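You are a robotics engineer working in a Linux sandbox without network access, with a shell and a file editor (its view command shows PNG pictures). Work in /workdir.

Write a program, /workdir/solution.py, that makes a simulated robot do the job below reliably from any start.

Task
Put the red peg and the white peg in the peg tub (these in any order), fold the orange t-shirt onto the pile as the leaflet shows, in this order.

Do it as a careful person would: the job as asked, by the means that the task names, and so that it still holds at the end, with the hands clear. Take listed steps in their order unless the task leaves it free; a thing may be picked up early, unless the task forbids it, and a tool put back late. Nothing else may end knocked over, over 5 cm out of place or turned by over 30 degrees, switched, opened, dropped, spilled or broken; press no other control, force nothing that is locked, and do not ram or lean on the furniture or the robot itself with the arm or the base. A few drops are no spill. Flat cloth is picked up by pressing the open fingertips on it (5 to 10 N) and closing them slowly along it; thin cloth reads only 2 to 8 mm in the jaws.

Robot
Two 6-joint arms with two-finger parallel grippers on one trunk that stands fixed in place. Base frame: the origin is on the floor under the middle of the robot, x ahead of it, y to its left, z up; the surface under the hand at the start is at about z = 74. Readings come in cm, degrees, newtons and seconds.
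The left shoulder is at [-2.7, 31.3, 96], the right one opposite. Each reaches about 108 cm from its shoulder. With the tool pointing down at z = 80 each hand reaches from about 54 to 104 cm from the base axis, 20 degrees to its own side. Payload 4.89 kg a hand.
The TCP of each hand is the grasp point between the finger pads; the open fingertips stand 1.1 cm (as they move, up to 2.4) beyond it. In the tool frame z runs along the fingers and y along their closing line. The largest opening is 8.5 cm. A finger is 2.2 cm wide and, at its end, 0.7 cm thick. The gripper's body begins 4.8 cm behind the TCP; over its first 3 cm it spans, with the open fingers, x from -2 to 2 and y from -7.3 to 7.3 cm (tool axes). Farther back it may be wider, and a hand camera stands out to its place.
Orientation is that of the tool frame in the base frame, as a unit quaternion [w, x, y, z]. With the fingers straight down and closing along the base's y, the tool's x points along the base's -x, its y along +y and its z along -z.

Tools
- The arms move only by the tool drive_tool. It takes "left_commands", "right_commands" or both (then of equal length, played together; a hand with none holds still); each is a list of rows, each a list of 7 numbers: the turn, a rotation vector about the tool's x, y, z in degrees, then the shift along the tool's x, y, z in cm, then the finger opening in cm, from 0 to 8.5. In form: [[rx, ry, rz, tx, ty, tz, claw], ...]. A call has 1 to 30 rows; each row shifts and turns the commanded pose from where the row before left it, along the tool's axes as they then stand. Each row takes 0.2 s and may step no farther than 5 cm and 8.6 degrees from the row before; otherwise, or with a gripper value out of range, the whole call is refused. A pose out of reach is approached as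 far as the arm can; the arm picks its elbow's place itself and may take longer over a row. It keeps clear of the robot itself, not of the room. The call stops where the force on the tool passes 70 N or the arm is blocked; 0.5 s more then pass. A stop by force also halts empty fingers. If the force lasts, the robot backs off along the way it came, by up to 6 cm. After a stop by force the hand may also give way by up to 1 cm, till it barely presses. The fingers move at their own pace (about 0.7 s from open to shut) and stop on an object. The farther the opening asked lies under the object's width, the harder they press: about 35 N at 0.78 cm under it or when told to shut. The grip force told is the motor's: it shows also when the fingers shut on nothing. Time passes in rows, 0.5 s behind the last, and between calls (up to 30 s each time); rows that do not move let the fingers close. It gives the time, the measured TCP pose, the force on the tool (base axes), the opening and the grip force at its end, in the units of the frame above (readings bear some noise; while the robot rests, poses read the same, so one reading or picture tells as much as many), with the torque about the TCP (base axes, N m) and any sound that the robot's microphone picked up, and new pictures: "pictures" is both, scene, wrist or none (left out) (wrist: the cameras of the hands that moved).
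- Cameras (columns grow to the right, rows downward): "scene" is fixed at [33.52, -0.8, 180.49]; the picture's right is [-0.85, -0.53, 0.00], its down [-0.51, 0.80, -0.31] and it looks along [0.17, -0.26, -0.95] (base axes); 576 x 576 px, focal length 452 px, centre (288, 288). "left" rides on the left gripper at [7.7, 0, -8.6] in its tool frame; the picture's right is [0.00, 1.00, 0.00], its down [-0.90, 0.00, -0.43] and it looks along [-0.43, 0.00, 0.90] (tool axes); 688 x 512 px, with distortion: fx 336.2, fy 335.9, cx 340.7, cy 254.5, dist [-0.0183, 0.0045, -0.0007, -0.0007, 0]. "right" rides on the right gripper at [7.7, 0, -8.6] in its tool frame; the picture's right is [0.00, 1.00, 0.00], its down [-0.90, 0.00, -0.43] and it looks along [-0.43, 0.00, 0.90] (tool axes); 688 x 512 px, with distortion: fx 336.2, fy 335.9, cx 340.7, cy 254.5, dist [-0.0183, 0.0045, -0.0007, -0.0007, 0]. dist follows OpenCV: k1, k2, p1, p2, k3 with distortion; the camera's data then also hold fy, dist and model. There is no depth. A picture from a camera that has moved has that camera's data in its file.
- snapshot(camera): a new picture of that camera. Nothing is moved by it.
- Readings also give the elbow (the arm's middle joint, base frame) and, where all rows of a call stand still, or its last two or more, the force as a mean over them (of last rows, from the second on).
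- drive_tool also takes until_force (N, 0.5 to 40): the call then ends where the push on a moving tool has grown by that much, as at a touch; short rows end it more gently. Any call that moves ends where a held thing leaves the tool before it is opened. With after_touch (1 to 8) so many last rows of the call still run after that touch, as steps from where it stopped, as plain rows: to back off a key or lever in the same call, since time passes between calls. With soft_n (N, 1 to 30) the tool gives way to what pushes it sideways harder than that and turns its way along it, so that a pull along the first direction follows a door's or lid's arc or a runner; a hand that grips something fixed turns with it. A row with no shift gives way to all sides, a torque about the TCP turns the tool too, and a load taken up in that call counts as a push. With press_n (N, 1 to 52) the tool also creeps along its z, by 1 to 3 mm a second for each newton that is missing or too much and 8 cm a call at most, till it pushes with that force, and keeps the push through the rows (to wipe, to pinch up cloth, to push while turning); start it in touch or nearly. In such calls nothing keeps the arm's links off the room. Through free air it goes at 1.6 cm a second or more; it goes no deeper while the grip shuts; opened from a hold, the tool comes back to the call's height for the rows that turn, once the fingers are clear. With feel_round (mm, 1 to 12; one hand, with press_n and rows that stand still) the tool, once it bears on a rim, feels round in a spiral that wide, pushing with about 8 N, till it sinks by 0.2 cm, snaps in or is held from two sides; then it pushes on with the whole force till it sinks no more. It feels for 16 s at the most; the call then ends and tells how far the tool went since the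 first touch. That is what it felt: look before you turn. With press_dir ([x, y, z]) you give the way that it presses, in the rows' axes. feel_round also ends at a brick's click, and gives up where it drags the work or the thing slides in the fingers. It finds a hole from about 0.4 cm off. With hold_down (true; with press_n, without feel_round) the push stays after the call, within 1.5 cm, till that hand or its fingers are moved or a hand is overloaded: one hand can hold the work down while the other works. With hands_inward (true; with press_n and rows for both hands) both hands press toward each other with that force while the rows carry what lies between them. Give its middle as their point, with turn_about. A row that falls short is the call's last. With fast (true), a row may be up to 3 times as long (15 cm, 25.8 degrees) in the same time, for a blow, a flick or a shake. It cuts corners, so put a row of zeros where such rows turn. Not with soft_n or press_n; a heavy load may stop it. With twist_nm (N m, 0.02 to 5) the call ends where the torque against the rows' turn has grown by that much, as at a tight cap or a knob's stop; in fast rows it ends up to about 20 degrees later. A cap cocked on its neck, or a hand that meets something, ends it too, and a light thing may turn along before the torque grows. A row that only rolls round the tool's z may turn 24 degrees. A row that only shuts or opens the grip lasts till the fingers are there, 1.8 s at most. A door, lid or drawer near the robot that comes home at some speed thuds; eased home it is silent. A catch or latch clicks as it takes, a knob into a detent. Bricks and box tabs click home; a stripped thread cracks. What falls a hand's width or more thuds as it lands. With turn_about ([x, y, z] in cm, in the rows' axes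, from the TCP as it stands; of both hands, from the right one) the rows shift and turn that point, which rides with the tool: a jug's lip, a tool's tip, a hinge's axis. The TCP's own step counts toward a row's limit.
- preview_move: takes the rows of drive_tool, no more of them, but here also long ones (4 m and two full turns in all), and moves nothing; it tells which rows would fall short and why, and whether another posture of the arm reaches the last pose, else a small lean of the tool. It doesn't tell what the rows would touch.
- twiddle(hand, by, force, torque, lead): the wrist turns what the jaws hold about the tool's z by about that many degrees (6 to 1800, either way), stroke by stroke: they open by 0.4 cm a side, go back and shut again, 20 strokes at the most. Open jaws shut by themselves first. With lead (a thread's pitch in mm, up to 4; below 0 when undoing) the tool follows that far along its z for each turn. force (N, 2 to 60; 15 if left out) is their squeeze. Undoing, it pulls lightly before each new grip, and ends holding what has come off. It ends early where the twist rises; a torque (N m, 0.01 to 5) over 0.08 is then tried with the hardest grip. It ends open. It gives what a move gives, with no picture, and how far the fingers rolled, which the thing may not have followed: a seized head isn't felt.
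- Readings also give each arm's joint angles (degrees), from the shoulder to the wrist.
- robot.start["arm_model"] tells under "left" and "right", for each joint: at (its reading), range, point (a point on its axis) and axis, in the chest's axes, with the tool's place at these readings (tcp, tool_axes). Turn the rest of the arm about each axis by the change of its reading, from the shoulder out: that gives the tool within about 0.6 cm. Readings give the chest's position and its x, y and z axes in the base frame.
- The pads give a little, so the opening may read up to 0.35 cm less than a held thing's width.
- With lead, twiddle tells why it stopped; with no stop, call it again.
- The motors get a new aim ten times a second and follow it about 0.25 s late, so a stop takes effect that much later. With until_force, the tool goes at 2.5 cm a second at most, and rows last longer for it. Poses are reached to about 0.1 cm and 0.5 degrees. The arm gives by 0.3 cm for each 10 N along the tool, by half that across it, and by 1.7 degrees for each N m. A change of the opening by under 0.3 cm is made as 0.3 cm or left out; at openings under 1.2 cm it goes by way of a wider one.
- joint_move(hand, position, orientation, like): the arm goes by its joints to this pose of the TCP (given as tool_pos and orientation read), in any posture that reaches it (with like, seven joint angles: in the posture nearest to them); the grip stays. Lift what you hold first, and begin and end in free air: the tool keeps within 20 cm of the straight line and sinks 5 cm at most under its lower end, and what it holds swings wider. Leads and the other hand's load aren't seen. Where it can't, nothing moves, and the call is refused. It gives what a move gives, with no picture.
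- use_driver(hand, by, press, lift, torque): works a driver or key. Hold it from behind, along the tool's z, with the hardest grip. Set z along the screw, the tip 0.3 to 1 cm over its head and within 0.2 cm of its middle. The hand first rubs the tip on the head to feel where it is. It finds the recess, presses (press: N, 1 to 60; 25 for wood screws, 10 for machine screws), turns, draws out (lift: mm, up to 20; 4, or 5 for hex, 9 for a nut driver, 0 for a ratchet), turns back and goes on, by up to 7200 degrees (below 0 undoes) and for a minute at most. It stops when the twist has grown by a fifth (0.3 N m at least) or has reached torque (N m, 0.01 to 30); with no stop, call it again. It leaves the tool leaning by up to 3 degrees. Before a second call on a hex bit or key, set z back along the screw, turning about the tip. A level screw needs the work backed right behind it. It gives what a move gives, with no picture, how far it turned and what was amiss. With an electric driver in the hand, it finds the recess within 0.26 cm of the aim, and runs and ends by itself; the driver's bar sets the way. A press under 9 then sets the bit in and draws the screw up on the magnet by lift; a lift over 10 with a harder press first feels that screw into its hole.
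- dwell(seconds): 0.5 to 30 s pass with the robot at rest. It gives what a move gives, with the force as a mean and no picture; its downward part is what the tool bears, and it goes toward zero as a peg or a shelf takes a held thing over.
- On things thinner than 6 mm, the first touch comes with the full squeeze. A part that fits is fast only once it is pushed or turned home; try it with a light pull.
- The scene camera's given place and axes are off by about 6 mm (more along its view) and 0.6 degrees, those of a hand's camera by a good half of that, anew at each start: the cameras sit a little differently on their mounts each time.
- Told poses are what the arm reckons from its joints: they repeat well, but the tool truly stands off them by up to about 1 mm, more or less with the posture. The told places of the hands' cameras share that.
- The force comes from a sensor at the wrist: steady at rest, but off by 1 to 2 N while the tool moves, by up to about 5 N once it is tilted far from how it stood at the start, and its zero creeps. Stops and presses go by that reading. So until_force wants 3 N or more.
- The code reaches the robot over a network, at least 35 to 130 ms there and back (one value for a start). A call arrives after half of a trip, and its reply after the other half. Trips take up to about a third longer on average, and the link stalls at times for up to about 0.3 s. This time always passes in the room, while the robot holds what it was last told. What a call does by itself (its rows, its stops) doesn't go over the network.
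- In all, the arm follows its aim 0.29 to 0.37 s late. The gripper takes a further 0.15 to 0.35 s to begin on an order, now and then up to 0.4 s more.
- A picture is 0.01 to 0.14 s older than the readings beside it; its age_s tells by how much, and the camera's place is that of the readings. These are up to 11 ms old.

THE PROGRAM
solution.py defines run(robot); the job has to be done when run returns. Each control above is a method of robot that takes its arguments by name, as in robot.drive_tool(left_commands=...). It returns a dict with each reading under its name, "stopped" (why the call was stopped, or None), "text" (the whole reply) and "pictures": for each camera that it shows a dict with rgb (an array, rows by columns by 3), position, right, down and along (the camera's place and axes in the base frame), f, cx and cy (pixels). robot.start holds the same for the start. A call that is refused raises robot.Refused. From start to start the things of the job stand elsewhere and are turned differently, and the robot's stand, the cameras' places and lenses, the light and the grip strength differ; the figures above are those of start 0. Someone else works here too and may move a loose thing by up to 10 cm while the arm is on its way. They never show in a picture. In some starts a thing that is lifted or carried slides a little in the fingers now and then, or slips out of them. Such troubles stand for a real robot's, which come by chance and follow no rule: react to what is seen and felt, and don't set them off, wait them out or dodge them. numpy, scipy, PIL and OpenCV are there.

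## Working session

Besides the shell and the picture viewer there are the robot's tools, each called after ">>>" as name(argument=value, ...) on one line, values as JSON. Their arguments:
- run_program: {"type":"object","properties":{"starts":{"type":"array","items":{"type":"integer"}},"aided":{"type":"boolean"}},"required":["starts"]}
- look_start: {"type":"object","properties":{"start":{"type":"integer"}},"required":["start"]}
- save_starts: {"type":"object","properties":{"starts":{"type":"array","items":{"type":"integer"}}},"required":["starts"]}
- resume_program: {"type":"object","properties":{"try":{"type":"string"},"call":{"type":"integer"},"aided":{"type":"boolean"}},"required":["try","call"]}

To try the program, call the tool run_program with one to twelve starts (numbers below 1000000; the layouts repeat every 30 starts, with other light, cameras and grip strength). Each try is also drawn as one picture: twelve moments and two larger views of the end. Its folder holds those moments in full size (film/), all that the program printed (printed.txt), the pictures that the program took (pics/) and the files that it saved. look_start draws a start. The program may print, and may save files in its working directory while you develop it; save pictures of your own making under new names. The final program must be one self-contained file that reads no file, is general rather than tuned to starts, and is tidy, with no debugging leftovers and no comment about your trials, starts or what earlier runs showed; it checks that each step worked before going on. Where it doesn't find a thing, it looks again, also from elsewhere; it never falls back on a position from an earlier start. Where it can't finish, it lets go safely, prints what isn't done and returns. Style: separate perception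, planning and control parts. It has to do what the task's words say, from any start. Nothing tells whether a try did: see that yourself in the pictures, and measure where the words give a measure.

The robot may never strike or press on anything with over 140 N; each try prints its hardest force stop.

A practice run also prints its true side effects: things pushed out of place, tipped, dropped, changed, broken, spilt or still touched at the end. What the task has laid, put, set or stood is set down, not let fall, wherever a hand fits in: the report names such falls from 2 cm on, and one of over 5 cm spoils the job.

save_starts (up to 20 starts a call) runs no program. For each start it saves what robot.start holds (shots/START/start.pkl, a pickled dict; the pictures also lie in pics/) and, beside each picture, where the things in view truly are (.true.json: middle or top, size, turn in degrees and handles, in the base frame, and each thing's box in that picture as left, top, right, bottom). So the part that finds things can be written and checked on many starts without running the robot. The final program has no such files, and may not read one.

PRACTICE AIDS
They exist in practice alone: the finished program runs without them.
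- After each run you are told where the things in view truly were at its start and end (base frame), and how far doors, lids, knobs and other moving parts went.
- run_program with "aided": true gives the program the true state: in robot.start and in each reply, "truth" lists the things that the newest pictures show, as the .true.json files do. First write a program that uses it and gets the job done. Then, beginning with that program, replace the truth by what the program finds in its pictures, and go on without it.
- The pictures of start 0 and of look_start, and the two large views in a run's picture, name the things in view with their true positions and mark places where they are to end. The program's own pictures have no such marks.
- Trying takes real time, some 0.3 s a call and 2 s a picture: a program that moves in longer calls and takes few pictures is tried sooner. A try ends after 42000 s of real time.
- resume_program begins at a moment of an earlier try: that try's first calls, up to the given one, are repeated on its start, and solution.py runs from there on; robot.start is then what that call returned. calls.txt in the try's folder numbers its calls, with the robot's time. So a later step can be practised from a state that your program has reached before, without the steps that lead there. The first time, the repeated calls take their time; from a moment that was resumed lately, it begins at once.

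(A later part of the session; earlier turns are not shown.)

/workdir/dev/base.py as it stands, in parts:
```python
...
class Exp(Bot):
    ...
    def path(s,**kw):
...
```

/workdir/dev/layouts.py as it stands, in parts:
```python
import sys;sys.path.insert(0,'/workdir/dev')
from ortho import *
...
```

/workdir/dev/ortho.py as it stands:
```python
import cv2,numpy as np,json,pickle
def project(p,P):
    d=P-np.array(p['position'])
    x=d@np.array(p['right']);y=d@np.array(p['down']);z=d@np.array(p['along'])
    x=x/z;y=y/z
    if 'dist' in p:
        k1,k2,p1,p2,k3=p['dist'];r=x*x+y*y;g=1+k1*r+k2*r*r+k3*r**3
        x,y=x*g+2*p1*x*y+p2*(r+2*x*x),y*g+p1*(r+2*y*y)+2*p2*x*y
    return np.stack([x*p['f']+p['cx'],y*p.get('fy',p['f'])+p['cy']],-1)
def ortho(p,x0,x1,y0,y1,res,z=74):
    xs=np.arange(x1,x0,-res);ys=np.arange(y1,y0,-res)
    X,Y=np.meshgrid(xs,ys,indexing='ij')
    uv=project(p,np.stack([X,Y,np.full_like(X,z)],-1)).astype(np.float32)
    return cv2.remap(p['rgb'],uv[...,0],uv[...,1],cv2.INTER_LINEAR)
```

>>> run_program(starts=[4,6,14,16,17,19,22,24,28,0,20,8], aided=true)

```text
start 4: the program ran to its end; ended at 61 s after 25 calls; force stops 0; side effects: none; picture: runs/005_start4/film.png
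truly, at the start (base frame, cm): red peg middle [43.8, -30.1, 79.0], turned -75.0 degrees; peg tub top [70.0, -30.9, 74.4], turned -98.0 degrees; white peg middle [50.4, -32.7, 79.0], turned -95.0 degrees; orange t-shirt middle [44.2, 0.8, 77.2], its own corners (two of the hem, then the upper outer ends) [[52.1, 1.3, 74.1], [44.9, 0.4, 74.1], [39.2, 10.6, 74.1], [49.8, -6.9, 74.1]], the middle of its top edge [35.8, 3.0, 74.5], 20% lying open; folded blue t-shirt middle [46.9, -31.9, 77.1], turned -86.0 degrees; folded blue t-shirt middle [48.1, -31.2, 75.0], turned -89.0 degrees; peg tub middle [70.0, -30.9, 76.5], turned -98.0 degrees
truly, at the end (base frame, cm): red peg middle [43.8, -30.1, 79.0], turned -75.0 degrees; peg tub top [70.0, -30.9, 74.4], turned -98.0 degrees; white peg middle [50.4, -32.7, 79.0], turned -95.0 degrees; orange t-shirt middle [54.3, 5.8, 74.8], its own corners (two of the hem, then the upper outer ends) [[37.7, -7.7, 75.9], [41.0, 16.1, 74.6], [64.9, 24.1, 74.1], [64.9, -13.2, 74.1]], the middle of its top edge [74.0, 5.9, 74.5], 73% lying open

start 6: the program ran to its end; ended at 59 s after 25 calls; force stops 0; side effects: none; picture: runs/005_start6/film.png
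truly, at the start (base frame, cm): red peg middle [38.3, -30.2, 79.0], turned -78.0 degrees; peg tub top [67.5, -28.8, 74.4], turned -97.0 degrees; white peg middle [44.8, -33.2, 79.0], turned -98.0 degrees; orange t-shirt middle [41.5, 5.4, 77.2], its own corners (two of the hem, then the upper outer ends) [[49.4, 4.8, 74.1], [42.1, 5.0, 74.1], [37.9, 15.8, 74.1], [45.9, -2.9, 74.1]], the middle of its top edge [33.5, 8.8, 74.5], 20% lying open; peg tub middle [67.5, -28.8, 76.5], turned -97.0 degrees; folded blue t-shirt middle [41.3, -32.1, 77.1], turned -89.0 degrees; folded blue t-shirt middle [42.3, -31.7, 75.0], turned -91.0 degrees; leaflet middle [90.2, 7.8, 87.3], turned -95.0 degrees
truly, at the end (base frame, cm): red peg middle [38.3, -30.2, 79.0], turned -78.0 degrees; peg tub top [67.5, -28.8, 74.4], turned -97.0 degrees; white peg middle [44.8, -33.2, 79.0], turned -98.0 degrees; orange t-shirt middle [45.1, 8.2, 74.8], its own corners (two of the hem, then the upper outer ends) [[30.4, -10.4, 74.6], [31.4, 17.7, 74.7], [55.7, 27.7, 74.1], [54.4, -6.1, 74.1]], the middle of its top edge [64.8, 8.3, 74.2], 70% lying open

start 14: the program ran to its end; ended at 64 s after 27 calls; force stops 0; side effects: none; picture: runs/005_start14/film.png
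truly, at the start (base frame, cm): red peg middle [52.8, -10.4, 79.0], turned -73.0 degrees; peg tub top [81.4, -9.5, 74.4], turned -118.0 degrees; white peg middle [59.5, -12.8, 79.0], turned -93.0 degrees; orange t-shirt middle [57.0, 19.2, 77.2], its own corners (two of the hem, then the upper outer ends) [[64.5, 16.7, 74.1], [57.5, 18.7, 74.1], [56.0, 30.2, 74.1], [59.2, 10.1, 74.1]], the middle of its top edge [50.0, 24.5, 74.5], 20% lying open; folded blue t-shirt middle [55.9, -12.1, 77.1], turned -84.0 degrees; folded blue t-shirt middle [57.1, -11.2, 75.0], turned -86.0 degrees; peg tub middle [81.4, -9.5, 76.5], turned -118.0 degrees
truly, at the end (base frame, cm): red peg middle [52.8, -10.4, 79.0], turned -73.0 degrees; peg tub top [81.4, -9.5, 74.4], turned -118.0 degrees; white peg middle [59.5, -12.8, 79.0], turned -93.0 degrees; orange t-shirt middle [59.1, 27.4, 74.7], its own corners (two of the hem, then the upper outer ends) [[44.9, 13.0, 75.6], [44.4, 36.8, 75.3], [67.8, 49.7, 75.1], [71.7, 5.5, 74.6]], the middle of its top edge [78.8, 29.4, 74.2], 80% lying open

start 16: the program ran to its end; ended at 58 s after 28 calls; force stops 0; side effects: none; picture: runs/005_start16/film.png
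truly, at the start (base frame, cm): red peg middle [38.0, -17.4, 79.0], turned -79.0 degrees; peg tub top [63.6, -15.8, 74.4], turned -96.0 degrees; white peg middle [44.4, -20.5, 79.0], turned -99.0 degrees; orange t-shirt middle [42.2, 24.6, 77.2], its own corners (two of the hem, then the upper outer ends) [[50.0, 23.2, 74.1], [42.8, 24.1, 74.1], [39.6, 35.3, 74.1], [45.8, 15.8, 74.1]], the middle of its top edge [34.5, 28.7, 74.5], 21% lying open; folded blue t-shirt middle [40.9, -19.4, 77.1], turned -89.0 degrees; folded blue t-shirt middle [41.9, -19.1, 75.0], turned -92.0 degrees; peg tub middle [63.6, -15.8, 76.5], turned -96.0 degrees
truly, at the end (base frame, cm): red peg middle [38.0, -17.4, 79.0], turned -79.0 degrees; peg tub top [63.6, -15.8, 74.4], turned -96.0 degrees; white peg middle [44.4, -20.5, 79.0], turned -99.0 degrees; orange t-shirt middle [44.3, 20.1, 74.8], its own corners (two of the hem, then the upper outer ends) [[28.7, 4.5, 75.1], [29.4, 31.2, 75.2], [54.8, 42.5, 74.7], [56.6, -0.7, 74.8]], the middle of its top edge [59.1, 19.0, 74.2], 78% lying open

start 17: the program ran to its end; ended at 62 s after 28 calls; force stops 0; side effects: none; picture: runs/005_start17/film.png
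truly, at the start (base frame, cm): red peg middle [37.5, 0.1, 79.0], turned -76.0 degrees; peg tub top [65.6, 4.5, 74.4], turned -93.0 degrees; white peg middle [44.1, -2.7, 79.0], turned -96.0 degrees; orange t-shirt middle [41.6, 38.5, 77.2], its own corners (two of the hem, then the upper outer ends) [[49.0, 35.6, 74.1], [42.0, 37.9, 74.1], [41.1, 49.5, 74.1], [43.4, 29.2, 74.1]], the middle of its top edge [34.8, 44.0, 74.5], 20% lying open; peg tub middle [65.6, 4.5, 76.5], turned -93.0 degrees; folded blue t-shirt middle [40.5, -1.8, 77.1], turned -87.0 degrees; folded blue t-shirt middle [41.7, -1.2, 75.0], turned -90.0 degrees
truly, at the end (base frame, cm): red peg middle [37.5, 0.1, 79.0], turned -76.0 degrees; peg tub top [65.6, 4.5, 74.4], turned -93.0 degrees; white peg middle [44.1, -2.7, 79.0], turned -96.0 degrees; orange t-shirt middle [48.7, 35.8, 74.8], its own corners (two of the hem, then the upper outer ends) [[31.9, 22.5, 74.5], [36.1, 47.9, 75.1], [59.8, 52.4, 76.9], [58.3, 24.3, 76.4]], the middle of its top edge [64.8, 35.7, 74.2], 73% lying open

start 19: the program ran to its end; ended at 91 s after 37 calls; force stops 0; side effects: none; picture: runs/005_start19/film.png
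truly, at the start (base frame, cm): red peg middle [38.2, -14.3, 79.0], turned -79.0 degrees; peg tub top [64.4, -14.5, 74.4], turned -86.0 degrees; white peg middle [44.7, -17.4, 79.0], turned -99.0 degrees; orange t-shirt middle [41.3, 14.8, 77.2], its own corners (two of the hem, then the upper outer ends) [[49.3, 14.5, 74.1], [42.0, 14.4, 74.1], [37.3, 25.0, 74.1], [46.1, 6.6, 74.1]], the middle of its top edge [33.2, 17.8, 74.5], 21% lying open; peg tub middle [64.4, -14.5, 76.5], turned -86.0 degrees; leaflet middle [96.6, 11.3, 87.3], turned -92.0 degrees; folded blue t-shirt middle [41.2, -16.3, 77.1], turned -90.0 degrees; folded blue t-shirt middle [42.2, -16.0, 75.0], turned -92.0 degrees
truly, at the end (base frame, cm): red peg middle [38.2, -14.3, 79.0], turned -79.0 degrees; peg tub top [64.4, -14.5, 74.4], turned -86.0 degrees; white peg middle [44.7, -17.4, 79.0], turned -99.0 degrees; orange t-shirt middle [50.9, 19.9, 75.1], its own corners (two of the hem, then the upper outer ends) [[34.9, 8.4, 76.5], [53.1, 3.8, 74.2], [58.8, 20.2, 74.1], [34.4, 31.7, 74.7]], the middle of its top edge [56.1, 33.9, 74.2], 61% lying open

start 22: the program ran to its end; ended at 97 s after 37 calls; force stops 0; side effects: none; picture: runs/005_start22/film.png
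truly, at the start (base frame, cm): red peg middle [43.6, -39.0, 79.0], turned -77.0 degrees; peg tub top [70.9, -44.1, 74.4], turned -103.0 degrees; white peg middle [50.1, -41.9, 79.0], turned -97.0 degrees; orange t-shirt middle [45.6, -2.9, 77.2], its own corners (two of the hem, then the upper outer ends) [[53.5, -2.6, 74.1], [46.3, -3.3, 74.1], [40.8, 7.0, 74.1], [50.9, -10.7, 74.1]], the middle of its top edge [37.2, -0.5, 74.5], 21% lying open; folded blue t-shirt middle [46.6, -40.9, 77.1], turned -87.0 degrees; folded blue t-shirt middle [47.7, -40.4, 75.0], turned -90.0 degrees
truly, at the end (base frame, cm): red peg middle [43.6, -39.0, 79.0], turned -77.0 degrees; peg tub top [70.9, -44.1, 74.4], turned -103.0 degrees; white peg middle [50.1, -41.9, 79.0], turned -97.0 degrees; orange t-shirt middle [60.9, -13.1, 75.6], its own corners (two of the hem, then the upper outer ends) [[41.4, -20.1, 74.2], [63.1, -21.2, 74.8], [66.7, -10.4, 74.1], [65.0, -18.5, 75.9]], the middle of its top edge [73.6, -5.6, 76.1], 39% lying open

start 24: the program ran to its end; ended at 78 s after 38 calls; force stops 0; side effects: none; picture: runs/005_start24/film.png
truly, at the start (base frame, cm): red peg middle [38.1, -26.2, 79.0], turned -76.0 degrees; peg tub top [65.1, -25.5, 74.4], turned -110.0 degrees; white peg middle [44.7, -29.0, 79.0], turned -96.0 degrees; orange t-shirt middle [41.6, 5.8, 77.2], its own corners (two of the hem, then the upper outer ends) [[49.3, 7.8, 74.1], [42.3, 5.6, 74.1], [34.8, 14.5, 74.1], [48.5, -0.7, 74.1]], the middle of its top edge [32.9, 6.4, 74.5], 20% lying open; leaflet middle [94.2, 4.7, 87.3], turned -92.0 degrees; peg tub middle [65.1, -25.5, 76.5], turned -110.0 degrees; folded blue t-shirt middle [41.1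, -28.1, 77.1], turned -87.0 degrees; folded blue t-shirt middle [42.2, -27.5, 75.0], turned -90.0 degrees
truly, at the end (base frame, cm): red peg middle [38.1, -26.2, 79.0], turned -76.0 degrees; peg tub top [65.1, -25.5, 74.4], turned -110.0 degrees; white peg middle [44.7, -29.0, 79.0], turned -96.0 degrees; orange t-shirt middle [45.1, 9.4, 75.0], its own corners (two of the hem, then the upper outer ends) [[29.2, -4.6, 76.1], [31.5, 17.4, 76.8], [56.1, 22.5, 76.9], [55.6, -8.4, 74.1]], the middle of its top edge [64.0, 9.0, 74.3], 71% lying open

start 28: the program ran to its end; ended at 59 s after 25 calls; force stops 0; side effects: none; picture: runs/005_start28/film.png
truly, at the start (base frame, cm): red peg middle [47.7, -20.8, 79.0], turned -72.0 degrees; peg tub top [75.9, -17.7, 74.4], turned -71.0 degrees; white peg middle [54.4, -23.1, 79.0], turned -92.0 degrees; orange t-shirt middle [49.0, 12.8, 77.2], its own corners (two of the hem, then the upper outer ends) [[57.0, 12.5, 74.1], [49.7, 12.4, 74.1], [45.0, 23.1, 74.1], [53.8, 4.6, 74.1]], the middle of its top edge [40.9, 15.9, 74.5], 21% lying open; folded blue t-shirt middle [50.8, -22.5, 77.1], turned -82.0 degrees; folded blue t-shirt middle [52.0, -21.5, 75.0], turned -85.0 degrees; peg tub middle [75.9, -17.7, 76.5], turned -71.0 degrees
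truly, at the end (base frame, cm): red peg middle [47.7, -20.8, 79.0], turned -72.0 degrees; peg tub top [75.9, -17.7, 74.4], turned -71.0 degrees; white peg middle [54.4, -23.1, 79.0], turned -92.0 degrees; orange t-shirt middle [59.8, 15.6, 74.9], its own corners (two of the hem, then the upper outer ends) [[41.8, 4.4, 76.6], [46.1, 24.5, 75.3], [71.0, 35.2, 74.1], [71.0, -3.6, 74.6]], the middle of its top edge [79.3, 15.7, 74.3], 74% lying open

start 0: the program ran to its end; ended at 93 s after 37 calls; force stops 0; side effects: none; picture: runs/005_start0/film.png
truly, at the start (base frame, cm): red peg middle [37.1, -48.9, 79.0], turned -74.0 degrees; peg tub top [67.7, -43.5, 74.4], turned -98.0 degrees; white peg middle [43.8, -51.5, 79.0], turned -94.0 degrees; orange t-shirt middle [37.2, -8.6, 77.2], its own corners (two of the hem, then the upper outer ends) [[45.1, -8.5, 74.1], [37.8, -9.0, 74.1], [32.6, 1.4, 74.1], [42.4, -16.5, 74.1]], the middle of its top edge [28.9, -6.0, 74.5], 20% lying open; folded blue t-shirt middle [40.2, -50.7, 77.1], turned -85.0 degrees; folded blue t-shirt middle [41.4, -49.9, 75.0], turned -87.0 degrees; peg tub middle [67.7, -43.5, 76.5], turned -98.0 degrees
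truly, at the end (base frame, cm): red peg middle [37.1, -48.9, 79.0], turned -74.0 degrees; peg tub top [67.7, -43.5, 74.4], turned -98.0 degrees; white peg middle [43.8, -51.5, 79.0], turned -94.0 degrees; orange t-shirt middle [46.9, 1.3, 74.9], its own corners (two of the hem, then the upper outer ends) [[51.6, 19.0, 74.2], [39.1, 12.2, 74.8], [35.3, -12.5, 76.5], [66.1, 3.6, 74.1]], the middle of its top edge [50.2, -16.3, 74.2], 68% lying open; folded blue t-shirt middle [40.2, -50.7, 77.1], turned -85.0 degrees; folded blue t-shirt middle [41.4, -49.9, 75.0], turned -87.0 degrees

start 20: the program ran to its end; ended at 66 s after 25 calls; force stops 0; side effects: none; picture: runs/005_start20/film.png
truly, at the start (base frame, cm): red peg middle [37.6, -63.2, 79.0], turned -71.0 degrees; peg tub top [67.8, -68.1, 74.4], turned -65.0 degrees; white peg middle [44.4, -65.4, 79.0], turned -91.0 degrees; orange t-shirt middle [39.2, -33.9, 77.2], its own corners (two of the hem, then the upper outer ends) [[46.9, -36.0, 74.1], [39.7, -34.4, 74.1], [37.8, -23.0, 74.1], [41.9, -42.9, 74.1]], the middle of its top edge [32.0, -29.0, 74.5], 20% lying open; folded blue t-shirt middle [40.8, -64.8, 77.1], turned -82.0 degrees; folded blue t-shirt middle [41.9, -63.8, 75.0], turned -85.0 degrees; peg tub middle [67.8, -68.1, 76.5], turned -65.0 degrees
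truly, at the end (base frame, cm): red peg middle [37.6, -63.2, 79.0], turned -71.0 degrees; peg tub top [67.8, -68.1, 74.4], turned -65.0 degrees; white peg middle [44.4, -65.4, 79.0], turned -91.0 degrees; orange t-shirt middle [58.6, -10.3, 74.6], its own corners (two of the hem, then the upper outer ends) [[75.0, -24.8, 75.5], [74.7, 4.8, 76.2], [48.8, 7.0, 74.1], [49.4, -31.2, 74.5]], the middle of its top edge [39.9, -11.3, 74.2], 84% lying open; folded blue t-shirt middle [40.8, -64.8, 77.1], turned -82.0 degrees; folded blue t-shirt middle [41.9, -63.8, 75.0], turned -85.0 degrees; peg tub middle [67.8, -68.1, 76.5], turned -65.0 degrees

start 8: the program ran to its end; ended at 80 s after 32 calls; force stops 0; side effects: none; picture: runs/005_start8/film.png
truly, at the start (base frame, cm): red peg middle [58.7, -17.2, 79.0], turned -75.0 degrees; peg tub top [86.9, -18.8, 74.4], turned -75.0 degrees; white peg middle [65.3, -19.9, 79.0], turned -95.0 degrees; orange t-shirt middle [62.6, 14.4, 77.2], its own corners (two of the hem, then the upper outer ends) [[70.3, 16.5, 74.1], [63.3, 14.2, 74.1], [55.7, 23.0, 74.1], [69.6, 8.1, 74.1]], the middle of its top edge [53.9, 14.9, 74.5], 21% lying open; folded blue t-shirt middle [61.8, -19.0, 77.1], turned -86.0 degrees; folded blue t-shirt middle [63.0, -18.3, 75.0], turned -88.0 degrees
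truly, at the end (base frame, cm): red peg middle [58.7, -17.2, 79.0], turned -75.0 degrees; peg tub top [86.9, -18.8, 74.4], turned -75.0 degrees; white peg middle [65.3, -19.9, 79.0], turned -95.0 degrees; orange t-shirt middle [65.8, 18.5, 74.5], its own corners (two of the hem, then the upper outer ends) [[51.9, 29.0, 74.8], [52.0, 4.4, 74.9], [79.3, 6.0, 75.5], [73.0, 33.5, 74.1]], the middle of its top edge [84.6, 17.8, 74.3], 76% lying open
```

```bash
cd /workdir; cat > dev/sheet.py <<'E'
import sys;sys.path.insert(0,'/workdir/dev')
from ortho import *
import glob,os
# sheet.py run names(,) size_cm px cols [starts]
run,names,size,px,cols=sys.argv[1],sys.argv[2].split(','),float(sys.argv[3]),int(sys.argv[4]),int(sys.argv[5])
ds=sorted(glob.glob(f'/workdir/runs/{run}_start*'),key=lambda d:int(d.split('start')[-1].split('_')[0]))
if len(sys.argv)>6: ds=[f'/workdir/runs/{run}_start{s}' for s in sys.argv[6].split(',')]
ims=[]
for d in ds:
    for n in names:
        f=f'{d}/{n}.pkl'
        if not os.path.exists(f): continue
        p=pickle.load(open(f,'rb')); T=[o for o in p.get('truth') or [] if o['name'].startswith('orange')]
        c=p['centre'] if 'centre' in p else (T[0]['centre'] if T else [50,0,74])
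        if c[2]>90: im=cv2.resize(p['rgb'],(px,px))[...,::-1].copy()
        else: im=cv2.resize(ortho(p,c[0]-size/2,c[0]+size/2,c[1]-size/2,c[1]+size/2,size/px/1.5,z=max(74.3,c[2]-.5)),(px,px),interpolation=cv2.INTER_AREA)[...,::-1].copy()
        cv2.putText(im,d.split('start')[-1]+' '+n,(4,16),0,0.55,(200,0,0),2); ims.append(im)
while len(ims)%cols: ims.append(ims[0]*0)
cv2.imwrite('/tmp/a.png',np.vstack([np.hstack(ims[i:i+cols]) for i in range(0,len(ims),cols)]))
E
ls runs; python3 dev/sheet.py 005 s2_w 62 380 4; for s in 4 19; do cut -c1-60 runs/005_start$s/log.txt | grep '^\[' | tr '\n' ' ' | sed 's/stop=None[^[]*\[[^[]*//g' ; echo; done
```

```text
003_start4
004_start22
004_start28
004_start4
004_start6
005_start0
005_start14
005_start16
005_start17
005_start19
005_start20
005_start22
005_start24
005_start28
005_start4
005_start6
005_start8
[] t=3.0 real=11 [hover] t=4.3 real=15 [down] t=6.0 real=81 [pinch] t=13.7 real=743 [lift] t=16.6 real=888 [lay] t=20.8 real=1085 [release] t=22.2 real=1139 [park] t=26.1 real=1153 [view] t=29.3 real=1165 [hover] t=34.0 real=1179 [down] t=36.1 real=1215 [pinch] t=43.2 real=1480 [lift] t=46.5 real=1607 [lay] t=51.9 real=1842 [release] t=53.4 real=1875 [park] t=57.2 real=1885 [view] t=60.7 real=1899 
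[] t=2.7 real=10 [hover] t=4.4 real=15 [down] t=6.8 real=149 [pinch] t=14.6 real=816 [lift] t=17.7 real=979 [lay] t=22.0 real=1172 [release] t=23.7 real=1223 [park] t=27.6 real=1234 [view] t=30.6 real=1244 [hover] t=36.0 real=1262 [down] t=38.2 real=1309 [pinch] t=41.3 real=1441 [lift] t=44.5 real=1572 [lay] t=50.1 real=1809 [release] t=54.0 real=1907 [park] t=59.3 real=1924 [view] t=62.2 real=1937 [hover] t=67.4 real=1954 [down] t=69.6 real=1980 [pinch] t=72.8 real=2054 [lift] t=77.2 real=2225 [lay] t=81.9 real=2396 [release] t=83.4 real=2449 [park] t=87.9 real=2470 [view] t=90.7 real=2482 
```

View /tmp/a.png

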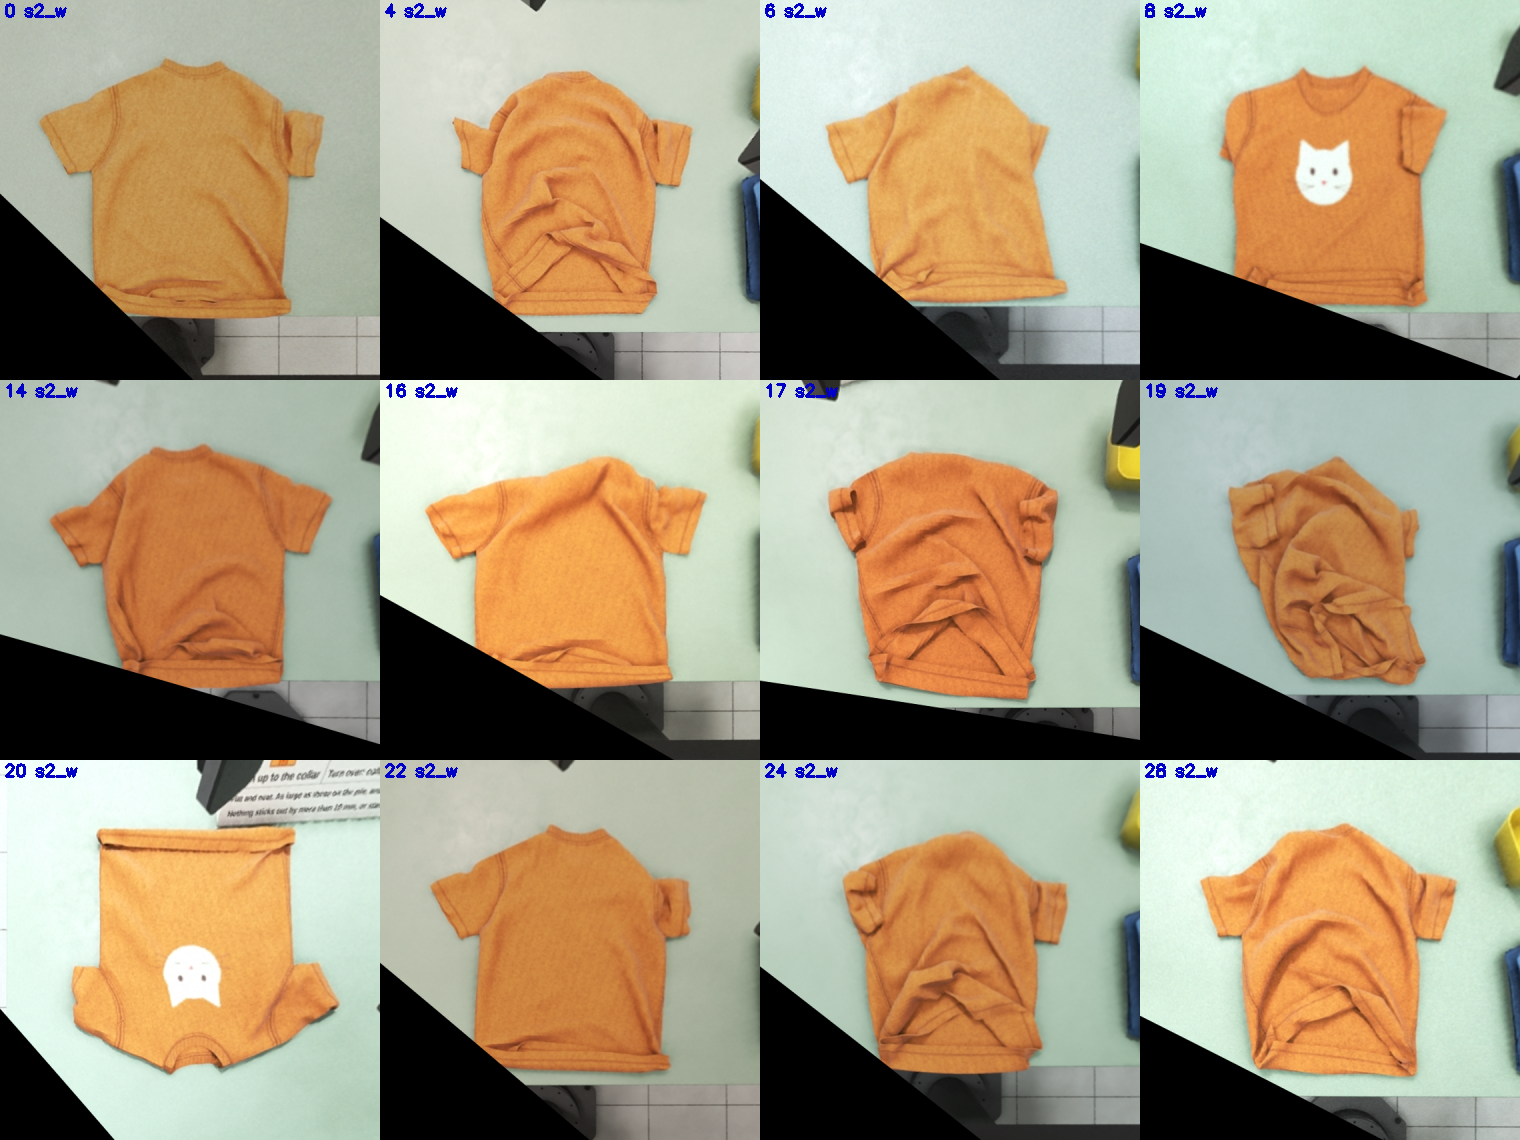

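```bash
cd /workdir; for s in 0 4 6 8 14 16 17 19 20 22 24 28; do echo -n "$s $(head -1 runs/005_start$s/log.txt | cut -d' ' -f2-): "; grep -e '^\[pinch' -e '^\[lift' runs/005_start$s/log.txt | sed -E 's/real=[0-9]+ //; s/stop=None//; s/[lr]:\[[^]]*\] err=[0-9.]+//g; s/F=\[[^,]*,[^,]*, ([^]]*)\]/F\1/g' | tr -s ' \n' ' '; echo; done; grep -h 'stop=stop' runs/005_start*/log.txt | cut -c1-260; python3 dev/sheet.py 005 s1_w,s3_w,drag,flung 62 380 4 0,8,16,17,19,20,22,24
```

```text
0 {'hem': 'perp', 'mode': 'side', 'keep': 'left', 'sy': 'par', 'tipgrab': 1}: [pinch] t=13.3 w=0.59 F7.1 w=0.68 F7.5 [lift] t=16.5 w=0.59 F-1.1 w=0.56 F-0.4 [pinch] t=42.9 w=0.52 F7.3 w=0.52 F7.0 [lift] t=46.1 w=0.29 F-0.8 w=0.32 F-0.6 [pinch] t=73.8 w=0.2 F7.6 w=0.29 F7.1 [lift] t=78.1 w=0.2 F-1.0 w=0.29 F0.0 
4 {'hem': 'par', 'mode': 'flat'}: [pinch] t=13.7 w=0.45 F6.7 w=0.77 F7.3 [lift] t=16.6 w=0.45 F-0.7 w=0.67 F-0.4 [pinch] t=43.2 w=0.45 F7.1 w=0.38 F5.8 [lift] t=46.5 w=0.26 F-0.6 w=0.26 F-0.5 
6 {'hem': 'perp', 'mode': 'flat'}: [pinch] t=12.9 w=0.44 F6.8 w=0.67 F7.2 [lift] t=15.7 w=0.41 F-0.5 w=0.59 F-0.5 [pinch] t=40.0 w=0.33 F7.0 w=0.37 F6.6 [lift] t=43.2 w=0.33 F-0.7 w=0.37 F-0.2 
8 {'hem': 'par', 'mode': 'swap'}: [pinch] t=15.6 w=0.68 F6.9 [pinch] t=33.1 w=0.4 F6.2 [lift] t=35.8 w=0.61 F0.5 w=0.4 F-0.5 [pinch] t=60.9 w=0.36 F8.4 w=0.25 F7.5 [lift] t=64.2 w=0.36 F-0.3 w=0.25 F0.0 
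14 {'hem': 'par', 'mode': 'flat', 'shake': 1}: [pinch] t=13.3 w=0.6 F7.4 w=0.67 F6.8 [lift] t=16.2 w=0.6 F-1.4 w=0.65 F-0.4 [pinch] t=43.3 w=0.6 F7.6 w=0.19 F6.9 [lift] t=46.7 w=0.41 F-1.4 w=0.19 F-0.5 
16 {'hem': 'perp', 'mode': 'fling', 'reach': 26}: [pinch] t=13.4 w=0.57 F6.3 w=0.68 F7.4 [lift] t=16.1 w=0.57 F-0.9 w=0.65 F-0.4 [pinch] t=40.5 w=0.35 F7.6 w=0.32 F6.4 [lift] t=43.6 w=0.32 F-0.7 w=0.27 F-0.4 
17 {'hem': 'par', 'mode': 'fling', 'reach': 40}: [pinch] t=13.6 w=0.4 F7.7 w=0.68 F5.7 [lift] t=16.3 w=0.4 F-0.5 w=0.64 F-0.8 [pinch] t=44.2 w=0.2 F5.6 w=0.29 F6.9 [lift] t=47.4 w=0.2 F-0.1 w=0.23 F-1.7 
19 {'hem': 'par', 'mode': 'side', 'keep': 'right', 'sy': 'par'}: [pinch] t=14.6 w=0.53 F6.8 w=0.68 F6.9 [lift] t=17.7 w=0.53 F-1.3 w=0.65 F-0.7 [pinch] t=41.3 w=0.27 F6.8 w=0.2 F7.2 [lift] t=44.5 w=0.32 F-0.4 w=0.2 F-0.8 [pinch] t=72.8 w=0.15 F8.4 w=0.24 F7.1 [lift] t=77.2 w=0.15 F-0.7 w=0.2 F-0.7 
20 {'hem': 'perp', 'mode': 'flat', 'out': 1}: [pinch] t=13.2 w=0.44 F7.4 w=0.61 F6.8 [lift] t=16.6 w=0.44 F-1.6 w=0.44 F-0.5 [pinch] t=45.1 w=0.48 F6.4 w=0.4 F6.9 [lift] t=48.3 w=0.44 F-1.9 w=0.36 F0.0 
22 {'hem': 'perp', 'mode': 'side', 'keep': 'right', 'sy': 'perp'}: [pinch] t=13.7 w=0.59 F6.5 w=0.73 F7.2 [lift] t=16.7 w=0.39 F-0.5 w=0.39 F0.5 [pinch] t=41.7 w=0.28 F6.5 w=0.28 F7.4 [lift] t=44.8 w=0.28 F-0.5 w=0.28 F-0.1 [pinch] t=77.9 w=0.0 F7.2 w=0.25 F6.4 [lift] t=82.9 w=0.0 F-0.3 w=0.25 F-0.6 
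24 {'hem': 'par', 'mode': 'side', 'keep': 'left', 'sy': 'perp', 'inset': 4.0}: [pinch] t=13.9 w=0.59 F6.6 w=0.68 F7.0 [lift] t=16.9 w=0.56 F-0.3 w=0.65 F-0.2 [pinch] t=39.8 w=0.2 F8.2 w=0.2 F6.8 [lift] t=43.0 w=0.2 F-0.7 w=0.2 F-0.5 [pinch] t=66.7 w=0.0 F0.6 w=0.0 F0.2 [lift] t=67.7 w=0.0 F0.1 w=0.0 F0.5 
28 {'hem': 'par', 'mode': 'flat', 'lean': 30}: [pinch] t=12.4 w=0.44 F6.0 w=0.75 F6.8 [lift] t=15.3 w=0.44 F-0.4 w=0.68 F-0.5 [pinch] t=41.9 w=0.2 F7.2 w=0.16 F7.0 [lift] t=45.0 w=0.2 F-0.7 w=0.16 F-1.6 
```

View /tmp/a.png

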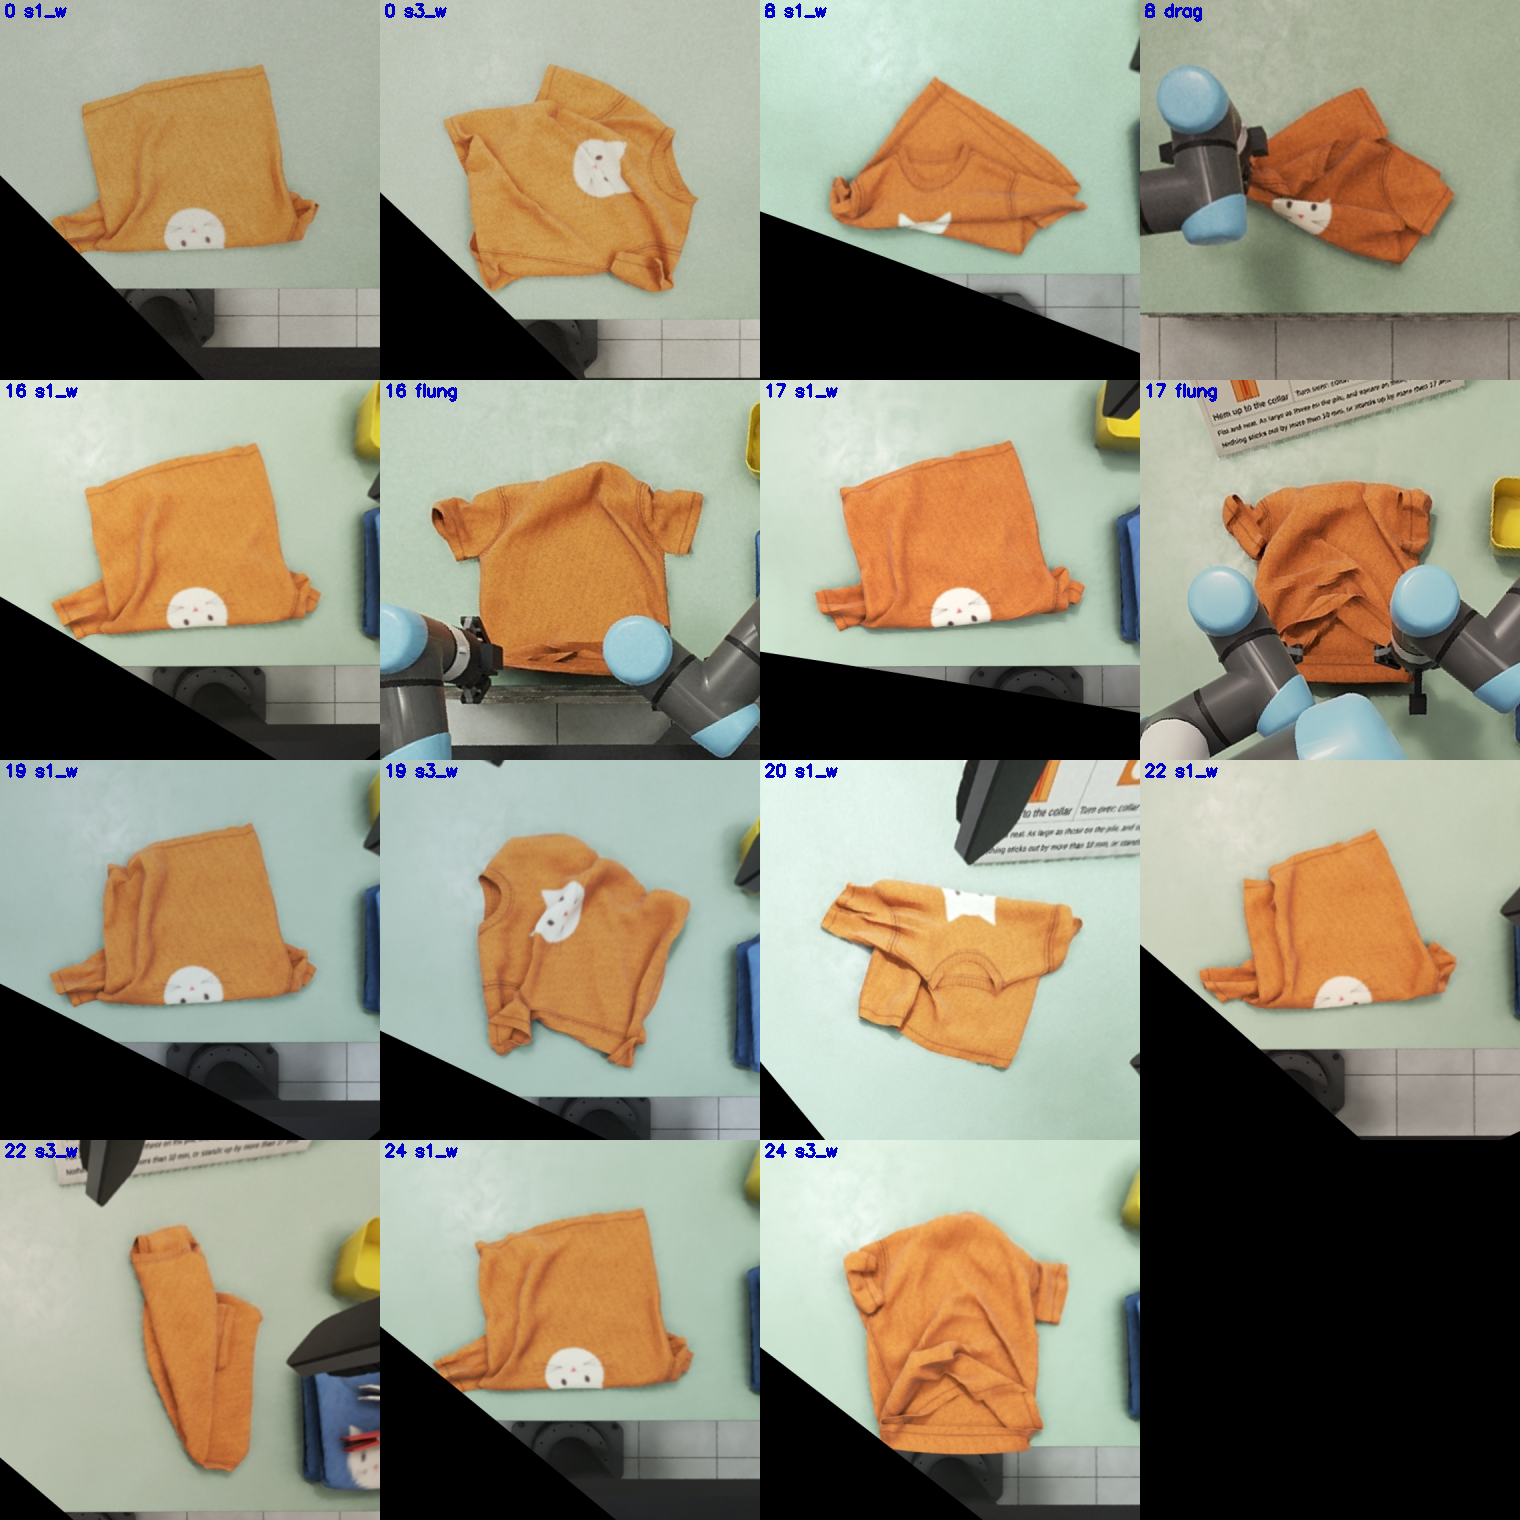

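```bash
cd /workdir
python3 -c "
import sys;sys.path.insert(0,'dev')
from ortho import *
ims=[]
def grid(im,c,size,px):
    for k in range(-30,31,5):
        t=int(px/2+k*px/size)
        cv2.line(im,(t,0),(t,px),(255,255,255),1);cv2.line(im,(0,t),(px,t),(255,255,255),1)
        cv2.putText(im,str(k),(t+2,12),0,.4,(0,0,0));cv2.putText(im,str(k),(2,t-2),0,.4,(0,0,0))
    return im
for s,c in ((14,(61,28.5)),(20,(57,-10.5))):
    p=pickle.load(open(f'runs/005_start{s}/s2_w.pkl','rb'))
    o=ortho(p,c[0]-26,c[0]+26,c[1]-26,c[1]+26,52/624,74.4)[:624,:624,::-1].copy(); ims.append(cv2.addWeighted(o,.7,grid(o.copy(),c,52,624),.3,0))
p=pickle.load(open('shots/19/start.pkl','rb'))['pictures']['scene'];c=(41.2,-16.3)
o=ortho(p,c[0]-16,c[0]+16,c[1]-16,c[1]+16,32/624,77.6)[:624,:624,::-1].copy(); ims.append(cv2.addWeighted(o,.7,grid(o.copy(),c,32,624),.3,0))
cv2.imwrite('/tmp/a.png',np.hstack(ims))
"; grep truth runs/005_start20/log.txt | tail -1;  grep truth runs/005_start14/log.txt | tail -1; grep truth runs/005_start22/log.txt | sed -n 4,6p
```

```text
   truth {'centre': [58.6, -10.3, 74.6], 'corners': [[77.3, -25.8, 74.9], [77.4, 5.4, 75.6], [46.6, 9.5, 74.4], [49.3, -33.0, 75.2]], 'top_z': 76.8, 'own_corners': [[75.0, -24.8, 75.5], [74.7, 4.8, 76.2], [48.8, 7.0, 74.1], [49.4, -31.2, 74.5]], 'lies_open': 0.84, 'neck': [39.9, -11.3, 74.2]}
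   truth {'centre': [59.1, 27.4, 74.7], 'corners': [[78.9, 34.0, 74.6], [41.8, 38.5, 75.5], [41.1, 13.0, 75.0], [71.0, 4.6, 74.6]], 'top_z': 77.8, 'own_corners': [[44.9, 13.0, 75.6], [44.4, 36.8, 75.3], [67.8, 49.7, 75.1], [71.7, 5.5, 74.6]], 'lies_open': 0.8, 'neck': [78.8, 29.4, 74.2]}
   truth {'centre': [60.9, 0.1, 104.3], 'corners': [[60.7, 20.8, 92.5], [58.8, 19.4, 92.2], [56.1, -17.1, 92.1], [62.6, -15.7, 123.2]], 'top_z': 125.1, 'own_corners': [[62.0, -15.8, 122.5], [63.0, 13.7, 123.2], [60.0, 20.0, 91.5], [56.4, -15.9, 91.3]], 'lies_open': 0.14, 'neck': [63.7, -0.3, 84.2]}
   truth {'centre': [53.0, -0.1, 74.6], 'corners': [[64.5, 22.3, 74.9], [35.1, 15.3, 75.0], [34.7, -15.6, 75.1], [64.8, -19.4, 74.3]], 'top_z': 76.9, 'own_corners': [[36.2, -15.2, 75.4], [37.2, 13.7, 75.2], [64.3, 22.2, 74.2], [64.2, -18.3, 74.1]], 'lies_open': 0.83, 'neck': [72.9, -0.9, 74.3]}
   truth {'centre': [53.0, -0.1, 74.6], 'corners': [[64.5, 22.3, 74.9], [35.1, 15.3, 75.0], [34.7, -15.6, 75.1], [64.8, -19.4, 74.3]], 'top_z': 76.9, 'own_corners': [[36.2, -15.2, 75.4], [37.2, 13.7, 75.2], [64.3, 22.2, 74.2], [64.2, -18.3, 74.1]], 'lies_open': 0.83, 'neck': [72.9, -0.9, 74.3]}
```

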